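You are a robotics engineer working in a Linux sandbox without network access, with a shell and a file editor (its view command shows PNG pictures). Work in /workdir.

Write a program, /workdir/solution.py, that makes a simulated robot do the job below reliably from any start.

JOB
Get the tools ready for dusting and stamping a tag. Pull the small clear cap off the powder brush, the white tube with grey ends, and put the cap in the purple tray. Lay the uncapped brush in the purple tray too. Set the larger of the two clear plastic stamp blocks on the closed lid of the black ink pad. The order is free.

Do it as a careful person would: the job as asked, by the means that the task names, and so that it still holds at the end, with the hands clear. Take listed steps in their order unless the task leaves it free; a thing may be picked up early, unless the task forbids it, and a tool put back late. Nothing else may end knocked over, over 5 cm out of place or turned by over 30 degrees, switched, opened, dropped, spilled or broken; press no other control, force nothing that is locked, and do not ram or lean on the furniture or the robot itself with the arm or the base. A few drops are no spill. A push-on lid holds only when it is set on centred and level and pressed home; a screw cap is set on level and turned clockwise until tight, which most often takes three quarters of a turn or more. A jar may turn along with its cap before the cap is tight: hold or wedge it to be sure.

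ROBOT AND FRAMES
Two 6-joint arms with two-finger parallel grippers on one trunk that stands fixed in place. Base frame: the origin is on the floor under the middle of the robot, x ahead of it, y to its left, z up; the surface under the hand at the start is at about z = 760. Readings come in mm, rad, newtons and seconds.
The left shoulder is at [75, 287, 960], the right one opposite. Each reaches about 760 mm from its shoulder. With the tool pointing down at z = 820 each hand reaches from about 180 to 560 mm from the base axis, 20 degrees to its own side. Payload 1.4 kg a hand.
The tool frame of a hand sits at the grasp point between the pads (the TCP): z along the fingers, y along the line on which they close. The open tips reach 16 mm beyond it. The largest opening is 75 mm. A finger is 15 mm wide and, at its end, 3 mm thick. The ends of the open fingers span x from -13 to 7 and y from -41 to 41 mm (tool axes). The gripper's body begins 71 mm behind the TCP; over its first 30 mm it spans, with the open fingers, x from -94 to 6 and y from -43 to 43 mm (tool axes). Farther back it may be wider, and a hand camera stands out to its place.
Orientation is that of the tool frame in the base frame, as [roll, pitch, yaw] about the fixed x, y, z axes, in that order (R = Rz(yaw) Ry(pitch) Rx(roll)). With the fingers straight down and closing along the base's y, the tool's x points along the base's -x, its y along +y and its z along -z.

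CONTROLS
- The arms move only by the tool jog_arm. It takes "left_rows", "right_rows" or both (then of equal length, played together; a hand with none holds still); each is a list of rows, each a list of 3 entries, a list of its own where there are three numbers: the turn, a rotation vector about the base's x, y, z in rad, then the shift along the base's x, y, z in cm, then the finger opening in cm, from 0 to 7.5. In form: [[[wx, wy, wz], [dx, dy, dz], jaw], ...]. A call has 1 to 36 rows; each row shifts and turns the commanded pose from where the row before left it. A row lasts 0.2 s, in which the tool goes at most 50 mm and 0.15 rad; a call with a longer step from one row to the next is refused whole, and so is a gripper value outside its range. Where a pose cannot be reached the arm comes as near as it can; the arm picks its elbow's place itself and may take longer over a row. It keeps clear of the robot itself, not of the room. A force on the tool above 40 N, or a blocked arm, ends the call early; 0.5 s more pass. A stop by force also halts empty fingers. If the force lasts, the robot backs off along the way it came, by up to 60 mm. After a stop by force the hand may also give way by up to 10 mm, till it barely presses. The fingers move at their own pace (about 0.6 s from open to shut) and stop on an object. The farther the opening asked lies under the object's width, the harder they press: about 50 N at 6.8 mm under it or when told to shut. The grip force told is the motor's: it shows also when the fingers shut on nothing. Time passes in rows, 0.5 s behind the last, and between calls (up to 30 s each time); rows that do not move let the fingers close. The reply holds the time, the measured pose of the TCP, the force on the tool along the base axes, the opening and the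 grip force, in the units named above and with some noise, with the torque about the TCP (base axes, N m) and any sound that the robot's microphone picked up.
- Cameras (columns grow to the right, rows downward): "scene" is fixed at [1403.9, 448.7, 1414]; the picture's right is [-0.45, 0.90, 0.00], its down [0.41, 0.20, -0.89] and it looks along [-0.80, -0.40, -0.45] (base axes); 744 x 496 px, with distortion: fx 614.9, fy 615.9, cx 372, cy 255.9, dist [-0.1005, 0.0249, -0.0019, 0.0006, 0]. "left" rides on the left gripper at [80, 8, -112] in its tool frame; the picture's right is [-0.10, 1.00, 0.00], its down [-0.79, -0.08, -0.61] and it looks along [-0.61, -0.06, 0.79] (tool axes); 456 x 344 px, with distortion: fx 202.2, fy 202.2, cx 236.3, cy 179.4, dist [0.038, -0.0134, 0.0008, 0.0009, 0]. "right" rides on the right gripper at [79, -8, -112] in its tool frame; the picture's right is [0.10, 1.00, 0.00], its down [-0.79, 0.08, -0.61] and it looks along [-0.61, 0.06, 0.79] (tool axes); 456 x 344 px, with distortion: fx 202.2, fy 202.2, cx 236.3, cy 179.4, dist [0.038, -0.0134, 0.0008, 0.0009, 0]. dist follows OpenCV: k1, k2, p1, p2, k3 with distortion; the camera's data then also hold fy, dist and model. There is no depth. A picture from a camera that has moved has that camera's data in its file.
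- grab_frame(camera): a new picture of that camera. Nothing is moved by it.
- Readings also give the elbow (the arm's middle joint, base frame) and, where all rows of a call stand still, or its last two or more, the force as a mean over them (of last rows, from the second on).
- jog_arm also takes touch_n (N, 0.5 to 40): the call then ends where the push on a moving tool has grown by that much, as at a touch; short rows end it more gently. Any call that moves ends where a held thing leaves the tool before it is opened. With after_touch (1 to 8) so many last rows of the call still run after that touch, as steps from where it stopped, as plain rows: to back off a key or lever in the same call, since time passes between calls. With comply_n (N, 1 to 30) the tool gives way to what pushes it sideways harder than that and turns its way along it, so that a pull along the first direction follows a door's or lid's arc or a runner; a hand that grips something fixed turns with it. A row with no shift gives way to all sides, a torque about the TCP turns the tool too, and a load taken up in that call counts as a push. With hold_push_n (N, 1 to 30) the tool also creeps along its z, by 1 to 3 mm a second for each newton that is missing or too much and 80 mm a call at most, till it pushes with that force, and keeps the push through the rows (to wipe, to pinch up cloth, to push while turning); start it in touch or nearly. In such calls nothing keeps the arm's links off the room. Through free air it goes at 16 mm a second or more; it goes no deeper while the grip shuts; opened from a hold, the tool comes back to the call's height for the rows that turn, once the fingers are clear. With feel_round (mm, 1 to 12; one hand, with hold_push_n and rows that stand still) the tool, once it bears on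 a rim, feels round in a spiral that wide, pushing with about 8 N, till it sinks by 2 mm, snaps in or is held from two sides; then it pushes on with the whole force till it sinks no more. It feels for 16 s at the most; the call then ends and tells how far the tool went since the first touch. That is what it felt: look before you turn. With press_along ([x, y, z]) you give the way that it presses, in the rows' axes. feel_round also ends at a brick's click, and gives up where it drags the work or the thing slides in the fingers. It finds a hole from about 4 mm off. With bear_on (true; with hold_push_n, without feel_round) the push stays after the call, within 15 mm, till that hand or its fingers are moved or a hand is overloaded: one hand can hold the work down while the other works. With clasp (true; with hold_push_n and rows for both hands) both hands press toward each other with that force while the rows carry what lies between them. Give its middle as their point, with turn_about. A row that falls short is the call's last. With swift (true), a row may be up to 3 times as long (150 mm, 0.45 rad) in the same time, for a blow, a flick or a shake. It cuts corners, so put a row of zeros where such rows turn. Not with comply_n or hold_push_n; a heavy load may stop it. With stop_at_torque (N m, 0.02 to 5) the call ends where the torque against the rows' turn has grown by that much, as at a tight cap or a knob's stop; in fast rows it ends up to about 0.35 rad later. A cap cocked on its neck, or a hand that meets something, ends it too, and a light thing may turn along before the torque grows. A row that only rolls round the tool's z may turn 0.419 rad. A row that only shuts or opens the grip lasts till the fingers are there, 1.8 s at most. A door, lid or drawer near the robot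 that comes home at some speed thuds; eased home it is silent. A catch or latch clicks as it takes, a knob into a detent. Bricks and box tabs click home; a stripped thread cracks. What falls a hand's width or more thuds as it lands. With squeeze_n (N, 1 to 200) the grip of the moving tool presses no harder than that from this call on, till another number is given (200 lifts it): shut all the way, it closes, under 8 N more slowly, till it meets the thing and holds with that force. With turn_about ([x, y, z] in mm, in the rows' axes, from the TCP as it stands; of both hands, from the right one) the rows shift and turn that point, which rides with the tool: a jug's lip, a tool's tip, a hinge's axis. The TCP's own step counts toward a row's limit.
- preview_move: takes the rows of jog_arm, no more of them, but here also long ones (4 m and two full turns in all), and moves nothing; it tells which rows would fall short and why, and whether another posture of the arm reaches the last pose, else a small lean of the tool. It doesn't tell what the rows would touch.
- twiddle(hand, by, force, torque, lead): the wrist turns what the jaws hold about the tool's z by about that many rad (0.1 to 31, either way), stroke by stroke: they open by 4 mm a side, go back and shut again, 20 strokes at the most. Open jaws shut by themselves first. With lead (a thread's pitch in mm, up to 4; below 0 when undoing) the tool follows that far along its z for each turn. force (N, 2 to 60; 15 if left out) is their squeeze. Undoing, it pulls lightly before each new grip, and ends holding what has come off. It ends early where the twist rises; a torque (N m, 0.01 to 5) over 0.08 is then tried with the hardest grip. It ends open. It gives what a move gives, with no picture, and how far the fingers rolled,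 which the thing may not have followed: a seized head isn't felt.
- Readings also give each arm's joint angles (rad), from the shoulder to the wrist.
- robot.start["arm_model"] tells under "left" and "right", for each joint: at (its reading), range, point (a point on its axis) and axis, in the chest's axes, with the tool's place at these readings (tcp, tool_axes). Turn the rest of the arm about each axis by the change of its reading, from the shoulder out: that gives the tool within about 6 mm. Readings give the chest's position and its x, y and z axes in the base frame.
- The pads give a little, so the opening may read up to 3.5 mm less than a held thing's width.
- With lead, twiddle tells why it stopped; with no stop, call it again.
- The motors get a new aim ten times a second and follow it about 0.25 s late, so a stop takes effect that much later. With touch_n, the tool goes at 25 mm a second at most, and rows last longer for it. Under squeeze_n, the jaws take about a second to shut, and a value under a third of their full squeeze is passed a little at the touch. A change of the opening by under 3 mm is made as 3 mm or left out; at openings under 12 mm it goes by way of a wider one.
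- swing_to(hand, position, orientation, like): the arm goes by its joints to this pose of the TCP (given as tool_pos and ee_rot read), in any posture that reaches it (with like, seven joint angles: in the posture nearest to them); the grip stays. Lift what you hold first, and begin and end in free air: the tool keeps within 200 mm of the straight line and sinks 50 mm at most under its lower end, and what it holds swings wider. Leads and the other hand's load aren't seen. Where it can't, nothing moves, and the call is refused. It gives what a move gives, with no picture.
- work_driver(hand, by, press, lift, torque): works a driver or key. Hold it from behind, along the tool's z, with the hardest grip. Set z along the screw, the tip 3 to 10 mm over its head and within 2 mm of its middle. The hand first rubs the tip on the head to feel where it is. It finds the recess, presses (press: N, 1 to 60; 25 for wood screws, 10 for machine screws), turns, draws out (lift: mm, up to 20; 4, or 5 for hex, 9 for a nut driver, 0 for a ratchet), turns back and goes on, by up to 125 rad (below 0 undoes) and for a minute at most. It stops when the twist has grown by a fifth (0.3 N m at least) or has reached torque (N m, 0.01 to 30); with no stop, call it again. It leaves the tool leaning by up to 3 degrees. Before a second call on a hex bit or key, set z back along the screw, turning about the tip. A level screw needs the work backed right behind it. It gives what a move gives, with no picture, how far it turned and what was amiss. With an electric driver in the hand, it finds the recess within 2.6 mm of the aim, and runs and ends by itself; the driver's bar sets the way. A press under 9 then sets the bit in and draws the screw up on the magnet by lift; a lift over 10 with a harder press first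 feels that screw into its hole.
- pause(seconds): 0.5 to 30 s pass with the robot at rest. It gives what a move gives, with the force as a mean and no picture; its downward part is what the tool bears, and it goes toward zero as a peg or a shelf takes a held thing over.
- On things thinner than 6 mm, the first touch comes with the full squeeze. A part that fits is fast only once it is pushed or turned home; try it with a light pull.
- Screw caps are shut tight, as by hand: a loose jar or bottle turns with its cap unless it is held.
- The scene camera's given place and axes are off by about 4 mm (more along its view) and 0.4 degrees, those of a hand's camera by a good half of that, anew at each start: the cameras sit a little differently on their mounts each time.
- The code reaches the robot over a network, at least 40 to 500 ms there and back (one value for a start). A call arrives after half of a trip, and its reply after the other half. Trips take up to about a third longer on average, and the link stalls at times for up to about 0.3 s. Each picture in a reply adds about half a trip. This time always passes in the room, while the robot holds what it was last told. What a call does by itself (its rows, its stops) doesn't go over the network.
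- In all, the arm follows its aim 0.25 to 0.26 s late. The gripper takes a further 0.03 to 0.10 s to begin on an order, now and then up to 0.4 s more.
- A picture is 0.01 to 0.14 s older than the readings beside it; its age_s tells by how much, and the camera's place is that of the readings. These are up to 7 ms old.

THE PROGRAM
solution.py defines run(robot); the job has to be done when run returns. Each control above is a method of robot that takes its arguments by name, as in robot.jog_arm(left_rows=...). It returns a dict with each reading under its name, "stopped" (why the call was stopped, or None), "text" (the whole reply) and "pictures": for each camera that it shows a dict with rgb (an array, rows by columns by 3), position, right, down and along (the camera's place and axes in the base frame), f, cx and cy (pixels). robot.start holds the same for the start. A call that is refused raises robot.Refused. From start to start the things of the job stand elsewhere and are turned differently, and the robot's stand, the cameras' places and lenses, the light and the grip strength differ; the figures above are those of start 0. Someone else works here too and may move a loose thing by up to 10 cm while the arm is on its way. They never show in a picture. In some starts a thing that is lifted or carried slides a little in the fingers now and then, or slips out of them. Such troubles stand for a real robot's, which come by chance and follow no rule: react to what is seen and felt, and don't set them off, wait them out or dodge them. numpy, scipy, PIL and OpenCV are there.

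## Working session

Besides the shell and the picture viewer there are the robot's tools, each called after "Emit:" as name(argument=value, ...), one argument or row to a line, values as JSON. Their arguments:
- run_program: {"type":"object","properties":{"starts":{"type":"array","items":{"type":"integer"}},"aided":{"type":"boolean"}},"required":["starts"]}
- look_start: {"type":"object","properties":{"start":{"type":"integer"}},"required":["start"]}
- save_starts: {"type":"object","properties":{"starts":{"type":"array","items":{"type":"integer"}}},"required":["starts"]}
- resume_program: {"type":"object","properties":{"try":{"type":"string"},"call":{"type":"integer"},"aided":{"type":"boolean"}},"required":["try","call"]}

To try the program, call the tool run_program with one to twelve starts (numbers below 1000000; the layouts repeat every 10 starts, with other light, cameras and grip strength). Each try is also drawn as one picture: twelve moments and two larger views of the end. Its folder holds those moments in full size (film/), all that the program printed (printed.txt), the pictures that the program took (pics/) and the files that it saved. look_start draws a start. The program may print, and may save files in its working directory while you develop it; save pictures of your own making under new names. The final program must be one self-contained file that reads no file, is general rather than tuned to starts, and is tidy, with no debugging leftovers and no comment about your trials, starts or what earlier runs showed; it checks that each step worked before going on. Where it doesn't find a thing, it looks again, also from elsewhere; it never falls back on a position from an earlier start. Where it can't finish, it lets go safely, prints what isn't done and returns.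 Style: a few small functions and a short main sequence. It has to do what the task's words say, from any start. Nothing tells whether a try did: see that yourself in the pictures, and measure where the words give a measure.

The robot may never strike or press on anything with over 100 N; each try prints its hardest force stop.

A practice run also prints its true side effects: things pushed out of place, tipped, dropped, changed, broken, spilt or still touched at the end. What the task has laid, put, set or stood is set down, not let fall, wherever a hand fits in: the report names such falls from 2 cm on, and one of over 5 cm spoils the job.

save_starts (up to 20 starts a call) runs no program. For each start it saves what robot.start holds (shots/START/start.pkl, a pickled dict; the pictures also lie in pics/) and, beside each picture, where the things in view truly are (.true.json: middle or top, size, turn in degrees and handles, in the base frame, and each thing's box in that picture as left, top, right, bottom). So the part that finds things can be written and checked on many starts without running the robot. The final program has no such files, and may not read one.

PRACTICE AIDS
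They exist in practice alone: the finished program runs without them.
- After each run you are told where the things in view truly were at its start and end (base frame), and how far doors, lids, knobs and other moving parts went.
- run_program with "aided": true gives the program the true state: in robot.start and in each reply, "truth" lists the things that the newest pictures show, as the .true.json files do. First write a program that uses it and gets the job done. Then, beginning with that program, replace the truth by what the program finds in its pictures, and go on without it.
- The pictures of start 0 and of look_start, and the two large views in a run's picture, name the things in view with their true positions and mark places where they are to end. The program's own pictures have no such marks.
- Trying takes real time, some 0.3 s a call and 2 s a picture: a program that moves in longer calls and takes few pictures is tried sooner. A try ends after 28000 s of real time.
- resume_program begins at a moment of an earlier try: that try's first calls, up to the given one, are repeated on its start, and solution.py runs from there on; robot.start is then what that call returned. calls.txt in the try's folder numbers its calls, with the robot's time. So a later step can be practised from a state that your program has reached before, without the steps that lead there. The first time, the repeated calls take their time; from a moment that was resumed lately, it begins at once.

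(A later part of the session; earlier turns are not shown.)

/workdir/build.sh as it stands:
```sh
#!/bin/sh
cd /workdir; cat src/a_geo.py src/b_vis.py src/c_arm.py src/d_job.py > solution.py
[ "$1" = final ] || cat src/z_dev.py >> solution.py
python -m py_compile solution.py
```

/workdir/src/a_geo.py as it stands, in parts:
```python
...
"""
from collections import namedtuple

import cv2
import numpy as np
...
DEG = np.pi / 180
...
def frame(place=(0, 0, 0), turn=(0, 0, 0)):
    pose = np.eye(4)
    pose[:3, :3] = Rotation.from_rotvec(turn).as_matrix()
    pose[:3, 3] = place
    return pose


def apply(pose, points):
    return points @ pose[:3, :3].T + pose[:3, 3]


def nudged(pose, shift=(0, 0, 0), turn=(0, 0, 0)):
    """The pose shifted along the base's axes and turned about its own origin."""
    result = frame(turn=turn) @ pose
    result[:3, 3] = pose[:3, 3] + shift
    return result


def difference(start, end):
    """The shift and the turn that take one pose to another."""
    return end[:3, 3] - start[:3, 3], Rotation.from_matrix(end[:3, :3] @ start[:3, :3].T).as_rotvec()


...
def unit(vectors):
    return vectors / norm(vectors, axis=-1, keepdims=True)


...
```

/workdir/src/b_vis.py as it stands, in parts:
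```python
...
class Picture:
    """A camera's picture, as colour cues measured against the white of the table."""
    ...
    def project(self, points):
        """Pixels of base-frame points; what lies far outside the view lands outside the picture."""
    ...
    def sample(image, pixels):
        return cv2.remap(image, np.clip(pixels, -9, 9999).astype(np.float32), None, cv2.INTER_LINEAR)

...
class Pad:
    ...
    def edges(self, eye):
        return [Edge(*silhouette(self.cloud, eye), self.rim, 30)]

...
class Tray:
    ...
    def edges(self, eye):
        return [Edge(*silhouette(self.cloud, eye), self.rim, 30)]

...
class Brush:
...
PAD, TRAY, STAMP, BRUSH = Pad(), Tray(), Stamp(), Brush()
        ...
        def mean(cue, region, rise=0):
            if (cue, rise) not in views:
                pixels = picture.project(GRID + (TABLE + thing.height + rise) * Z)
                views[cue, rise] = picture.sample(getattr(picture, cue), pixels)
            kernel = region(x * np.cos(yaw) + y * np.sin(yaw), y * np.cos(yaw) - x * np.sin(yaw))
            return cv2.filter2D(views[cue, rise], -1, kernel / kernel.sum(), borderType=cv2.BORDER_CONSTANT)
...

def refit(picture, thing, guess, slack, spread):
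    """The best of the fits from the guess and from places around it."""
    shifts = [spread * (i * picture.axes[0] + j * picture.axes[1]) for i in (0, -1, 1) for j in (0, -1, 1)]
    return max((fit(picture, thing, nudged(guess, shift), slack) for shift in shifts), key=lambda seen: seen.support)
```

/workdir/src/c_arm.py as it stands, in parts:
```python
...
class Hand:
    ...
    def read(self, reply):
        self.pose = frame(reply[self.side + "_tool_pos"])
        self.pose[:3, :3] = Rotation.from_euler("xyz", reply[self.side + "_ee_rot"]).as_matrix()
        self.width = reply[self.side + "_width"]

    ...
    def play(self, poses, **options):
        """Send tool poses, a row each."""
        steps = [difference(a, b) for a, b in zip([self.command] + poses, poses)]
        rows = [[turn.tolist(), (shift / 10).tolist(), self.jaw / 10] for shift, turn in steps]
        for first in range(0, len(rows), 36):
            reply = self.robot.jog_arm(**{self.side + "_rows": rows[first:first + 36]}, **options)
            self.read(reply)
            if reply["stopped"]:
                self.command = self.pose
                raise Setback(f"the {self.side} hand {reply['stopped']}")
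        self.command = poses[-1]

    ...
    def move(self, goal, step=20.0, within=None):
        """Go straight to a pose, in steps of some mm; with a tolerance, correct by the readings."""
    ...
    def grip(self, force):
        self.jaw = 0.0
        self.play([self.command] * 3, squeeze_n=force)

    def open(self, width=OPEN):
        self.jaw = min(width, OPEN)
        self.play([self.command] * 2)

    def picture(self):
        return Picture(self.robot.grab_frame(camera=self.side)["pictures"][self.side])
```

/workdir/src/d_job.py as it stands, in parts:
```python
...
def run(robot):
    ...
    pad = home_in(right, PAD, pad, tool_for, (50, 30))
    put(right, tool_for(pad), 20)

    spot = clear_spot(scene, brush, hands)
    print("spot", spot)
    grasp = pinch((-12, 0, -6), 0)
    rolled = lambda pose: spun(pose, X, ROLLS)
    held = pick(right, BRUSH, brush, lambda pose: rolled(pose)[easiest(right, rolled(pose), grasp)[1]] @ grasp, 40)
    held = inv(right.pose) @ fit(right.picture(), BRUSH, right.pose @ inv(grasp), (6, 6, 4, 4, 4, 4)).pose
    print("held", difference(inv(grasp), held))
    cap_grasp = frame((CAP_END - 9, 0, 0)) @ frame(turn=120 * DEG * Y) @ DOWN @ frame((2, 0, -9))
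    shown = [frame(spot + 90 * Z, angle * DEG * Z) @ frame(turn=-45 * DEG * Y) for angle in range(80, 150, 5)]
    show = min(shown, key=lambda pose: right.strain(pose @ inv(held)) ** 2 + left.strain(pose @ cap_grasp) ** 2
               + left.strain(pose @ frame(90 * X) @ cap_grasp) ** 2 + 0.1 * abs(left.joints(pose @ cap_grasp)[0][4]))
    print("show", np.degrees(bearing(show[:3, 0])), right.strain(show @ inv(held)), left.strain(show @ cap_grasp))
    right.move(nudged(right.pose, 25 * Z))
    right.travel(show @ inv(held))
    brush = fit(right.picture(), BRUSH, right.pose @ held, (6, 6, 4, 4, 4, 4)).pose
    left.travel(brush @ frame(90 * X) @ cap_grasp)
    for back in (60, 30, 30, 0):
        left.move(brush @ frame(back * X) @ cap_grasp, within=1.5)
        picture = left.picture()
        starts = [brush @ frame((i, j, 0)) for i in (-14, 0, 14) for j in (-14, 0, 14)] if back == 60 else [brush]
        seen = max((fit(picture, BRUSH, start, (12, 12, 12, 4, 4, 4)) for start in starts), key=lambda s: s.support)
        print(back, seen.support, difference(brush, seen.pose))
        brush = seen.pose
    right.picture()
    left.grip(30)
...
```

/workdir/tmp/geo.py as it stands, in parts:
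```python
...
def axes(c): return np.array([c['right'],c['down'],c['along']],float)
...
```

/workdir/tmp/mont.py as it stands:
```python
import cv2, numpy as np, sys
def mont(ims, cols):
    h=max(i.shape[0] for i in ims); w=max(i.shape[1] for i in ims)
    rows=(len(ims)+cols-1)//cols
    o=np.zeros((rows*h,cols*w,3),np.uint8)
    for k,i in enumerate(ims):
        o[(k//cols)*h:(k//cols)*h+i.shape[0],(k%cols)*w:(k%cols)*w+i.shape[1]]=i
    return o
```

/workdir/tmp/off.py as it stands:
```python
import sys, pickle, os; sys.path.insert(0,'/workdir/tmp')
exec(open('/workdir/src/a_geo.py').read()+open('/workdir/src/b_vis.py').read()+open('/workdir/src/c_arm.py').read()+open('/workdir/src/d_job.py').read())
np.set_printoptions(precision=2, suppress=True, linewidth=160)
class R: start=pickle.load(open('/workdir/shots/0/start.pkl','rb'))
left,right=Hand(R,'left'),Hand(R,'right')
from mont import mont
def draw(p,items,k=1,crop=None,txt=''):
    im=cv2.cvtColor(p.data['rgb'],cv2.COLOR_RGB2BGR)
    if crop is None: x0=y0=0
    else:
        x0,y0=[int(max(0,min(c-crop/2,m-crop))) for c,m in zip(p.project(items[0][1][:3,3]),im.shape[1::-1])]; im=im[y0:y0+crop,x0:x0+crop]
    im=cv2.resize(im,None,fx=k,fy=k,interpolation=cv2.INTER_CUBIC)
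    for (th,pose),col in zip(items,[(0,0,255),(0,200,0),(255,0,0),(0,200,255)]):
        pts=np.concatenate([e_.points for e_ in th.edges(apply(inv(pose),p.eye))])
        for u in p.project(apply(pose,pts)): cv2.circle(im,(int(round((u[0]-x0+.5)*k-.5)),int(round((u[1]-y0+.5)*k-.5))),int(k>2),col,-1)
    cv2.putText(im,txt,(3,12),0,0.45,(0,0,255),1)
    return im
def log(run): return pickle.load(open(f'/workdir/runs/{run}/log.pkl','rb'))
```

View /workdir/tmp/m0.png

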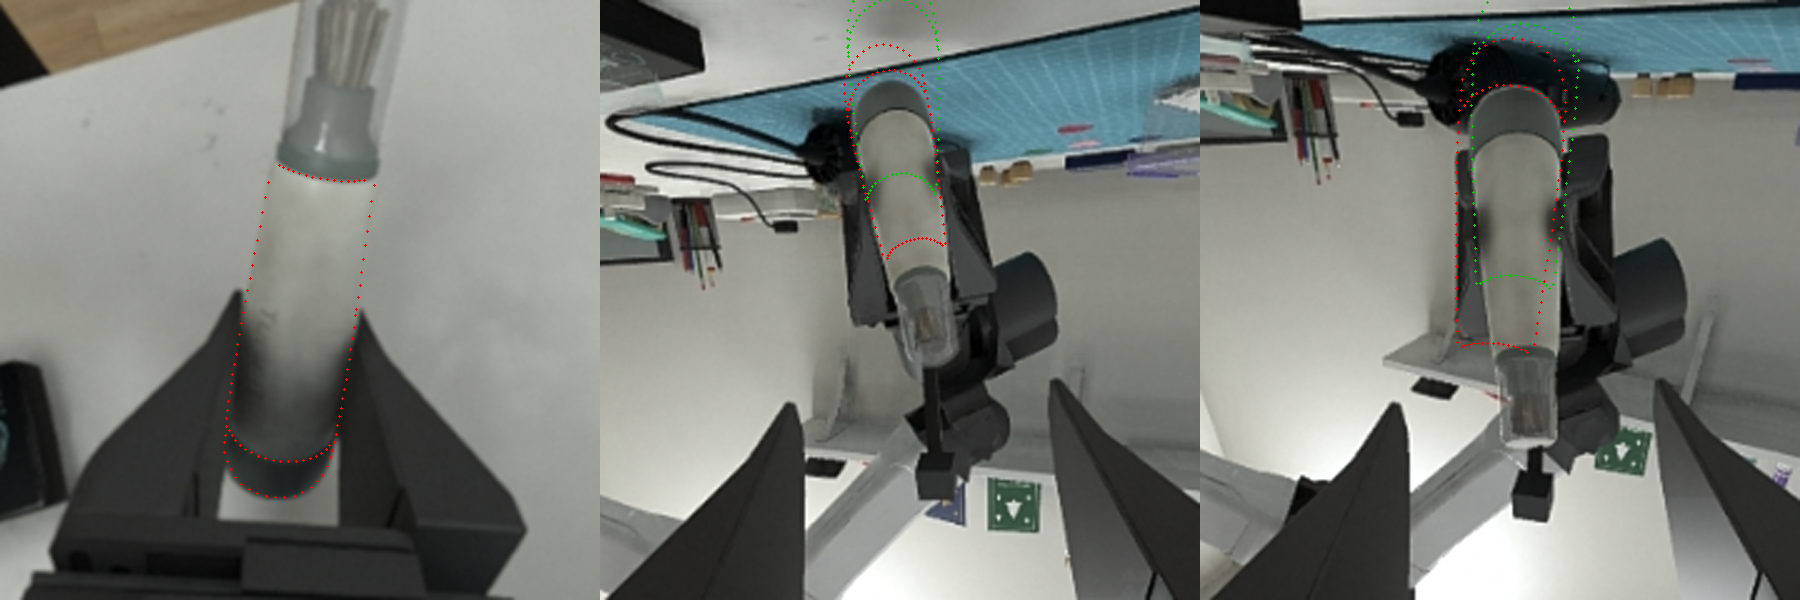

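```bash
cd /workdir && python - <<'EOF'
s=open('src/b_vis.py').read()
a=s.index('def refit(picture')
s=s[:a]+'''def refit(picture, thing, guess, slack, spread):
    """Slide the thing's edges over the picture by up to spread mm, and fit it from the best places."""
    sight = guess[:3, 3] - picture.eye
    steps = np.arange(-spread, spread + 1, 2.0)
    shifts = (steps[:, None, None] * picture.axes[0] + steps[:, None] * picture.axes[1]).reshape(-1, 3)
    starts = []
    for farther, twist in product((-0.1, 0, 0.1), (-6 * DEG, 0, 6 * DEG)):
        pose = nudged(guess, farther * sight, twist * unit(sight))
        scores = 0
        for edge in thing.edges(apply(inv(pose), picture.eye)):
            line = lambda offset: picture.project(shifts[:, None] + apply(pose, edge.points + offset * edge.outward)[::2])
            contrast = edge.contrast(picture, lambda image, offset: picture.sample(image, line(offset)))
            scores += np.sqrt(np.clip(contrast, 0, 1).mean(axis=1))
        starts.append((scores.max(), nudged(pose, shifts[scores.argmax()])))
    starts.sort(key=lambda start: -start[0])
    return max((fit(picture, thing, pose, slack) for _, pose in starts[:4]), key=lambda seen: seen.support)
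'''
open('src/b_vis.py','w').write(s)
s=open('src/a_geo.py').read()
s=s.replace("from collections import namedtuple\n","from collections import namedtuple\nfrom itertools import product\n")
open('src/a_geo.py','w').write(s)
EOF
cat > tmp/t1.py <<'EOF'
exec(open('/workdir/tmp/off.py').read())
import time
_f=fit
def fit(*a):
    s=_f(*a); print('   ',a[2][:3,3],s.pose[:3,3],s.pose[:3,0],apply(s.pose,55*X),round(s.support,2)); return s
L=log('006_start0'); ims=[]
p=Picture(L[16]['data']); s=refit(p,BRUSH,L[16]['fits'][0][1],(6,6,4,4,4,4),20);  ims.append(draw(p,[(BRUSH,s.pose)],2.5,240))
g=s.pose
for i in (17,18):
    p=Picture(L[i]['data']); t=time.time()
    s=refit(p,BRUSH,g,(15,15,15,5,5,5),50); print(time.time()-t); ims.append(draw(p,[(BRUSH,s.pose),(BRUSH,g)],2.5,240))
cv2.imwrite('tmp/m0.png',mont(ims,3))
EOF
rm tmp/m0.png; OMP_NUM_THREADS=1 python tmp/t1.py
```

```text
    [393.66 -66.49 845.83] [394.13 -66.77 844.07] [-0.3   0.67  0.68] [377.48 -30.15 881.58] 0.73
    [398.12 -66.16 845.89] [394.22 -66.8  844.22] [-0.3   0.67  0.68] [377.7  -30.21 881.81] 0.75
    [390.22 -68.51 845.53] [394.21 -66.76 844.03] [-0.3   0.67  0.68] [377.65 -30.09 881.53] 0.76
    [391.   -59.4  832.76] [393.68 -65.87 840.08] [-0.31  0.7   0.65] [376.38 -27.63 875.63] 0.78
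    [397.21 -69.19 875.38] [402.96 -84.66 875.13] [-0.2   0.7   0.68] [391.83 -46.05 912.68] 0.89
    [385.31 -31.37 871.  ] [373.05 -13.79 870.99] [-0.45  0.7   0.55] [348.28  24.76 901.42] 0.29
    [383.48 -32.15 870.81] [369.74  -8.06 871.29] [-0.43  0.75  0.51] [346.27  32.97 899.42] 0.27
    [386.55 -48.59 880.12] [401.82 -81.93 875.22] [-0.21  0.71  0.68] [390.52 -43.01 912.4 ] 0.93
0.39985179901123047
    [383.28 -55.73 857.66] [381.79 -39.88 856.22] [-0.27  0.75  0.6 ] [366.84   1.44 889.3 ] 0.54
    [391.84 -50.2  861.14] [383.21 -43.24 857.07] [-0.25  0.74  0.63] [369.62  -2.6  891.55] 0.57
    [383.27 -37.2  853.43] [383.75 -44.98 857.42] [-0.22  0.73  0.64] [371.9   -4.63 892.87] 0.62
    [385.16 -55.06 857.71] [384.16 -45.77 857.68] [-0.22  0.73  0.65] [371.99  -5.75 893.39] 0.68
0.43654465675354004
```

View /workdir/tmp/m0.png

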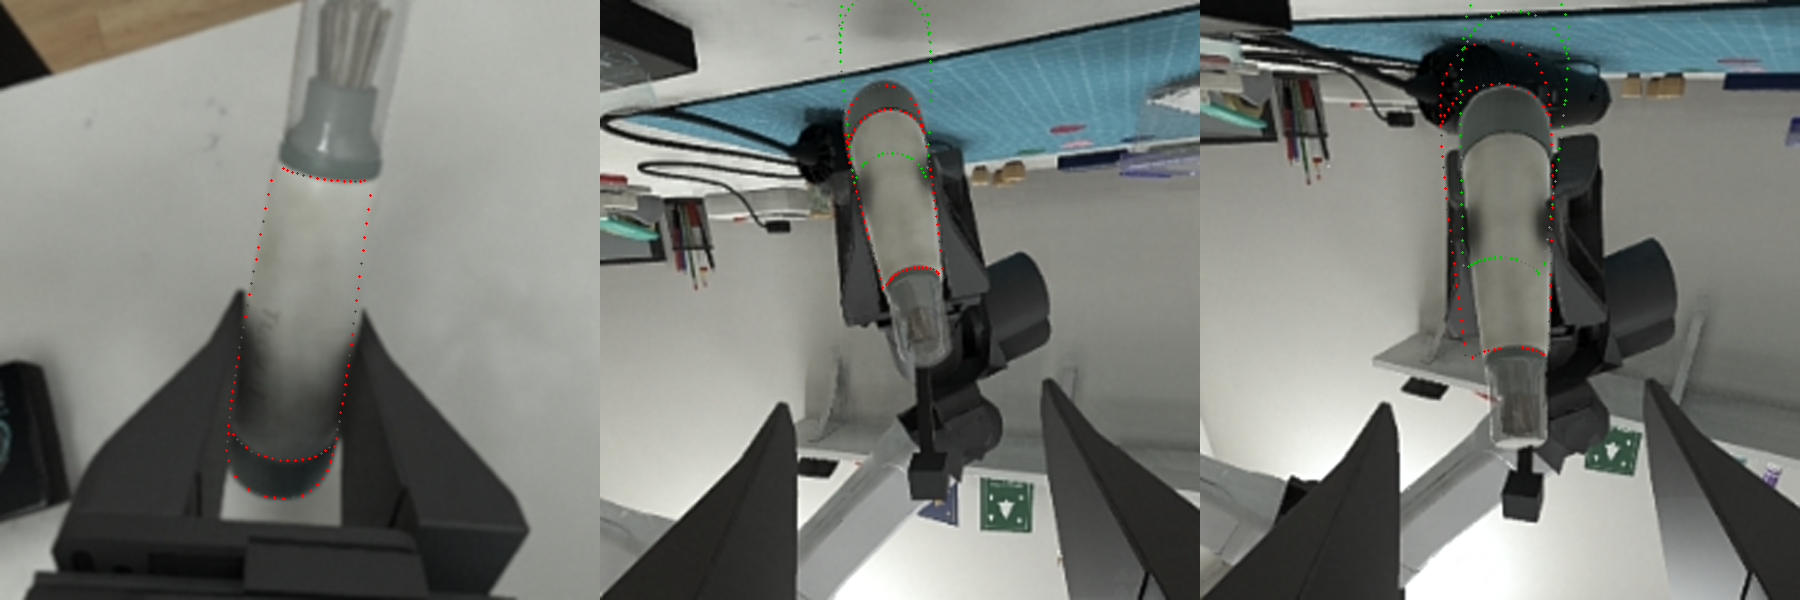

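```bash
cd /workdir && python - <<'EOF'
s=open('src/b_vis.py').read()
s=s.replace('''    sight = guess[:3, 3] - picture.eye
    steps = np.arange(-spread, spread + 1, 2.0)''','''    sight = unit(guess[:3, 3] - picture.eye)
    steps = np.arange(-spread, spread + 1, 2.0)''')
s=s.replace('''product((-0.1, 0, 0.1), (-6 * DEG, 0, 6 * DEG)):
        pose = nudged(guess, farther * sight, twist * unit(sight))''','''product(steps[len(steps) // 2 % 5::5], (-6 * DEG, 0, 6 * DEG)):
        pose = nudged(guess, farther * sight, twist * sight)''')
s=s.replace("starts[:4]","starts[:5]")
open('src/b_vis.py','w').write(s)
s=open('src/c_arm.py').read()
s=s.replace('''        steps = [difference(a, b) for a, b in zip([self.command] + poses, poses)]
        rows = [[turn.tolist(), (shift / 10).tolist(), self.jaw / 10] for shift, turn in steps]
''','''        rows = []
        for shift, turn in map(difference, [self.command] + poses, poses):
            count = int(max(norm(shift) / 45, norm(turn) / 0.14)) + 1
            rows += [[(turn / count).tolist(), (shift / count / 10).tolist(), self.jaw / 10]] * count
''')
open('src/c_arm.py','w').write(s)
s=open('src/d_job.py').read()
a=s.index("    for back in (60, 30, 30, 0):"); b=s.index("    right.picture()\n    left.grip(30)")
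s=s[:a]+'''    for back, spread in (90, 50), (45, 16), (20, 10), (0, 6), (0, 6):
        left.move(brush @ frame(back * X) @ cap_grasp, within=1.5)
        seen = refit(left.picture(), BRUSH, brush, (15, 15, 15, 4, 4, 4), spread)
        print(back, seen.support, difference(brush, seen.pose))
        brush = seen.pose
'''+s[b:]
open('src/d_job.py','w').write(s)
EOF
./build.sh; OMP_NUM_THREADS=1 python tmp/t1.py
```

```text
    [393.66 -66.49 845.83] [394.13 -66.77 844.07] [-0.3   0.67  0.68] [377.48 -30.15 881.58] 0.73
    [398.12 -66.16 845.89] [394.22 -66.8  844.22] [-0.3   0.67  0.68] [377.7  -30.21 881.81] 0.75
    [390.22 -68.51 845.53] [394.21 -66.76 844.03] [-0.3   0.67  0.68] [377.65 -30.09 881.53] 0.76
    [393.4  -71.82 855.08] [394.49 -67.52 847.18] [-0.29  0.64  0.71] [378.61 -32.14 886.18] 0.71
    [398.38 -60.83 836.64] [393.99 -66.15 841.49] [-0.31  0.69  0.66] [377.04 -28.34 877.66] 0.75
    [403.43 -88.44 873.82] [403.65 -86.4  874.93] [-0.2   0.7   0.69] [392.69 -48.12 912.87] 0.96
    [401.54 -78.45 875.22] [403.28 -85.37 875.07] [-0.2   0.7   0.68] [392.09 -46.88 912.74] 0.93
    [406.66 -96.92 874.41] [404.08 -87.44 874.88] [-0.2   0.69  0.69] [393.19 -49.25 912.93] 0.96
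    [365.3   -5.74 887.92] [369.65 -14.44 889.24] [-0.17  0.63  0.76] [360.46  19.94 931.18] 0.45
    [397.33 -68.54 878.23] [403.27 -85.33 875.1 ] [-0.2   0.7   0.68] [392.16 -46.75 912.69] 0.92
0.9222886562347412
    [397.44 -78.16 873.19] [398.78 -79.47 873.49] [-0.22  0.7   0.68] [386.76 -40.9  910.81] 0.85
    [400.67 -87.47 874.85] [399.   -79.89 873.59] [-0.22  0.7   0.68] [387.14 -41.37 911.  ] 0.86
    [391.78 -55.06 860.19] [384.31 -46.4  857.82] [-0.21  0.73  0.65] [372.75  -6.41 893.76] 0.72
    [388.98 -46.85 856.92] [383.72 -45.09 857.39] [-0.21  0.73  0.65] [372.15  -4.79 892.99] 0.65
    [370.12  -5.4  858.23] [372.83 -11.35 860.44] [-0.35  0.53  0.78] [353.61  17.55 903.1 ] 0.51
0.9447362422943115
```

Emit:
run_program(
  starts=[0],
  aided=true,
)

```text
start 0: the program crashed; ended at 202 s after 152 calls; force stops 0; side effects: powder brush is still touched; picture: runs/007_start0/film.png
truly, at the start (base frame, mm): anti-static powder brush middle [472.0, -137.0, 776.0], turned -143.0 degrees; powder tray top [607.0, 162.0, 763.0], turned 84.0 degrees; large clear stamp middle [394.0, -18.0, 766.0], turned 178.0 degrees; ink pad lid middle [290.0, -191.0, 772.0], turned -135.0 degrees; gel pen middle [162.0, -621.0, 764.0], turned -137.0 degrees; heat tool cord middle [399.0, -616.0, 768.0]; tweezer arm middle [489.0, -485.0, 768.0], turned to -0.0 degrees (shut 0.0, open 4.0); cross-lock tweezers middle [507.0, -493.0, 770.0], turned -51.0 degrees; gel pen middle [226.0, -704.0, 764.0], turned -128.0 degrees; heat tool middle [539.0, -397.0, 792.0], turned -35.0 degrees; watermark ink pad middle [290.0, -191.0, 767.0], turned -135.0 degrees; heat tool switch middle [531.0, -357.0, 792.0], turned to -0.0 degrees (shut 0.0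, open -22.0); card strip middle [35.0, -672.0, 760.0], turned -132.0 degrees; card strip middle [81.0, -718.0, 760.0], turned -137.0 degrees; wire stand middle [593.0, -435.0, 773.0], turned to -0.0 degrees (shut 0.0, open 62.0); brush cap middle [494.0, -187.0, 774.0], turned -143.0 degrees
truly, at the end (base frame, mm): anti-static powder brush middle [610.0, 165.0, 831.0], turned -115.0 degrees; powder tray top [608.0, 162.0, 763.0], turned 84.0 degrees; large clear stamp middle [292.0, -190.0, 784.0], turned 69.0 degrees; ink pad lid middle [289.0, -192.0, 772.0], turned -135.0 degrees; powder tray middle [608.0, 162.0, 770.0], turned 84.0 degrees; brush cap middle [583.0, 115.0, 778.0], turned -61.0 degrees; watermark ink pad middle [289.0, -192.0, 767.0], turned -135.0 degrees; left powder box latch middle [770.0, -63.0, 811.0], turned to -0.0 degrees (shut 0.0, open 100.0); heat tool switch middle [531.0, -357.0, 792.0], turned to -0.0 degrees (shut 0.0, open -22.0); tweezer arm middle [489.0, -485.0, 768.0], turned to -0.0 degrees (shut 0.0, open 4.0); heat tool middle [539.0, -397.0, 792.0], turned -35.0 degrees; cross-lock tweezers middle [507.0, -493.0, 770.0], turned -51.0 degrees; teaspoon middle [841.0, -7.0, 767.0], turned -43.0 degrees; gel pen middle [162.0, -621.0, 764.0], turned -137.0 degrees; heat tool cord middle [399.0, -616.0, 768.0]; powder box lid middle [741.0, -151.0, 815.0], turned -108.0 degrees
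truly, parts that move: tweezer arm turns from 0 (shut) to 4 (open) degrees: -0 at the start, -0 to -0 on the way, -0 at the end; heat tool switch turns from 0 (shut) to -22 (open) degrees: -0 at the start, -0 to -0 on the way, -0 at the end; wire stand turns from 0 (shut) to 62 (open) degrees: -0 at the start, -0 to -0 on the way, -0 at the end; right powder box latch turns from 0 (shut) to 100 (open) degrees: -0 at the start, -0 to -0 on the way, -0 at the end; left powder box latch turns from 0 (shut) to 100 (open) degrees: -0 at the start, -0 to -0 on the way, -0 at the end
large stamp width 62.6
put: left [ 0.6  1.3 -4. ]
spot [395.  -67.5 760. ]
brush width 31.0
held (array([-0.1 ,  3.92,  3.55]), array([ 0.06, -0.03,  0.04]))
show 115.0 0.0 0.0
90 0.84670025 (array([  7.39, -13.08,  29.  ]), array([-0.07,  0.15,  0.01]))
45 0.7883687 (array([ 0.65, -2.51, -2.99]), array([-0.01,  0.01,  0.02]))
20 0.87554204 (array([ 1.03,  1.13, -0.24]), array([-0.01,  0.06,  0.05]))
0 0.8596394 (array([-2.23, -0.83, -0.75]), array([-0.03,  0.09,  0.08]))
0 0.8305282 (array([ 2.86, -4.67,  0.09]), array([0.02, 0.09, 0.08]))
cap width 20.0
10 [-1.4  5.5  3.8] 20.0 [3.6, -5.0, -4.7] [392.0, -79.7, 845.9] [-0.4, 1.2, 0.9] 31.0
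   SOUND 114.3 ['heard: pop']
20 [-3.4 13.5 14.3] 20.0 [2.1, -1.5, -2.1] [392.8, -80.6, 847.3] [-0.7, 0.3, 1.8] 31.0
30 [-5.  20.8 21.6] 20.0 [1.7, -3.2, -2.0] [392.9, -80.7, 847.2] [-1.1, 0.0, 1.5] 31.0
40 [-8.4 26.3 29.6] 20.0 [1.9, -3.7, -1.0] [393.0, -80.8, 847.1] [-0.7, 0.3, 1.1] 31.0
50 [-9.1 34.2 37.4] 20.0 [2.4, -2.8, -1.2] [393.0, -80.8, 847.1] [-0.2, -0.1, -0.1] 31.0
60 [-10.7  40.6  44. ] 20.0 [2.6, -2.4, -0.8] [393.1, -80.9, 847.0] [-0.2, 0.9, 0.3] 31.0
70 [-12.5  47.5  50.3] 20.0 [3.1, -3.3, -0.5] [393.1, -81.0, 846.9] [-0.9, 0.2, 0.5] 31.0
put: left [-1.5  0.6 -1.9]
put: left [ 0.7  0.3 -1.1]
brush width 29.3
held (array([ 0.39,  2.56, -1.2 ]), array([-0.03, -0.01, -0.02]))
Traceback (most recent call last):
  File "solution.py", line 647, in run
    try: _run(Spy(robot))
         ~~~~^^^^^^^^^^^^
  File "solution.py", line 617, in run
    tray = home_in(left, TRAY, tray, tool_for, (60, 40))
  File "solution.py", line 496, in home_in
    pose = spot_thing(hand.picture(), thing, FROM_HAND)
  File "solution.py", line 489, in spot_thing
    raise Setback(f"the {thing.name} is not in sight")
<run_path>.Setback: the tray is not in sight
```

```bash
cd /workdir && rm -f tmp/m0.png tmp/m1.png; OMP_NUM_THREADS=1 python tmp/show.py 007_start0 "[17,18,19,20,21,22,23,24,25,26,27,28]" 4 m0;  OMP_NUM_THREADS=1 python tmp/show.py 007_start0 "[29,30,31,32,33,34,-4,-1]" 4 m1; grep -n -i "pop" runs/007_start0/calls.txt | head
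```

```text
40
40
```

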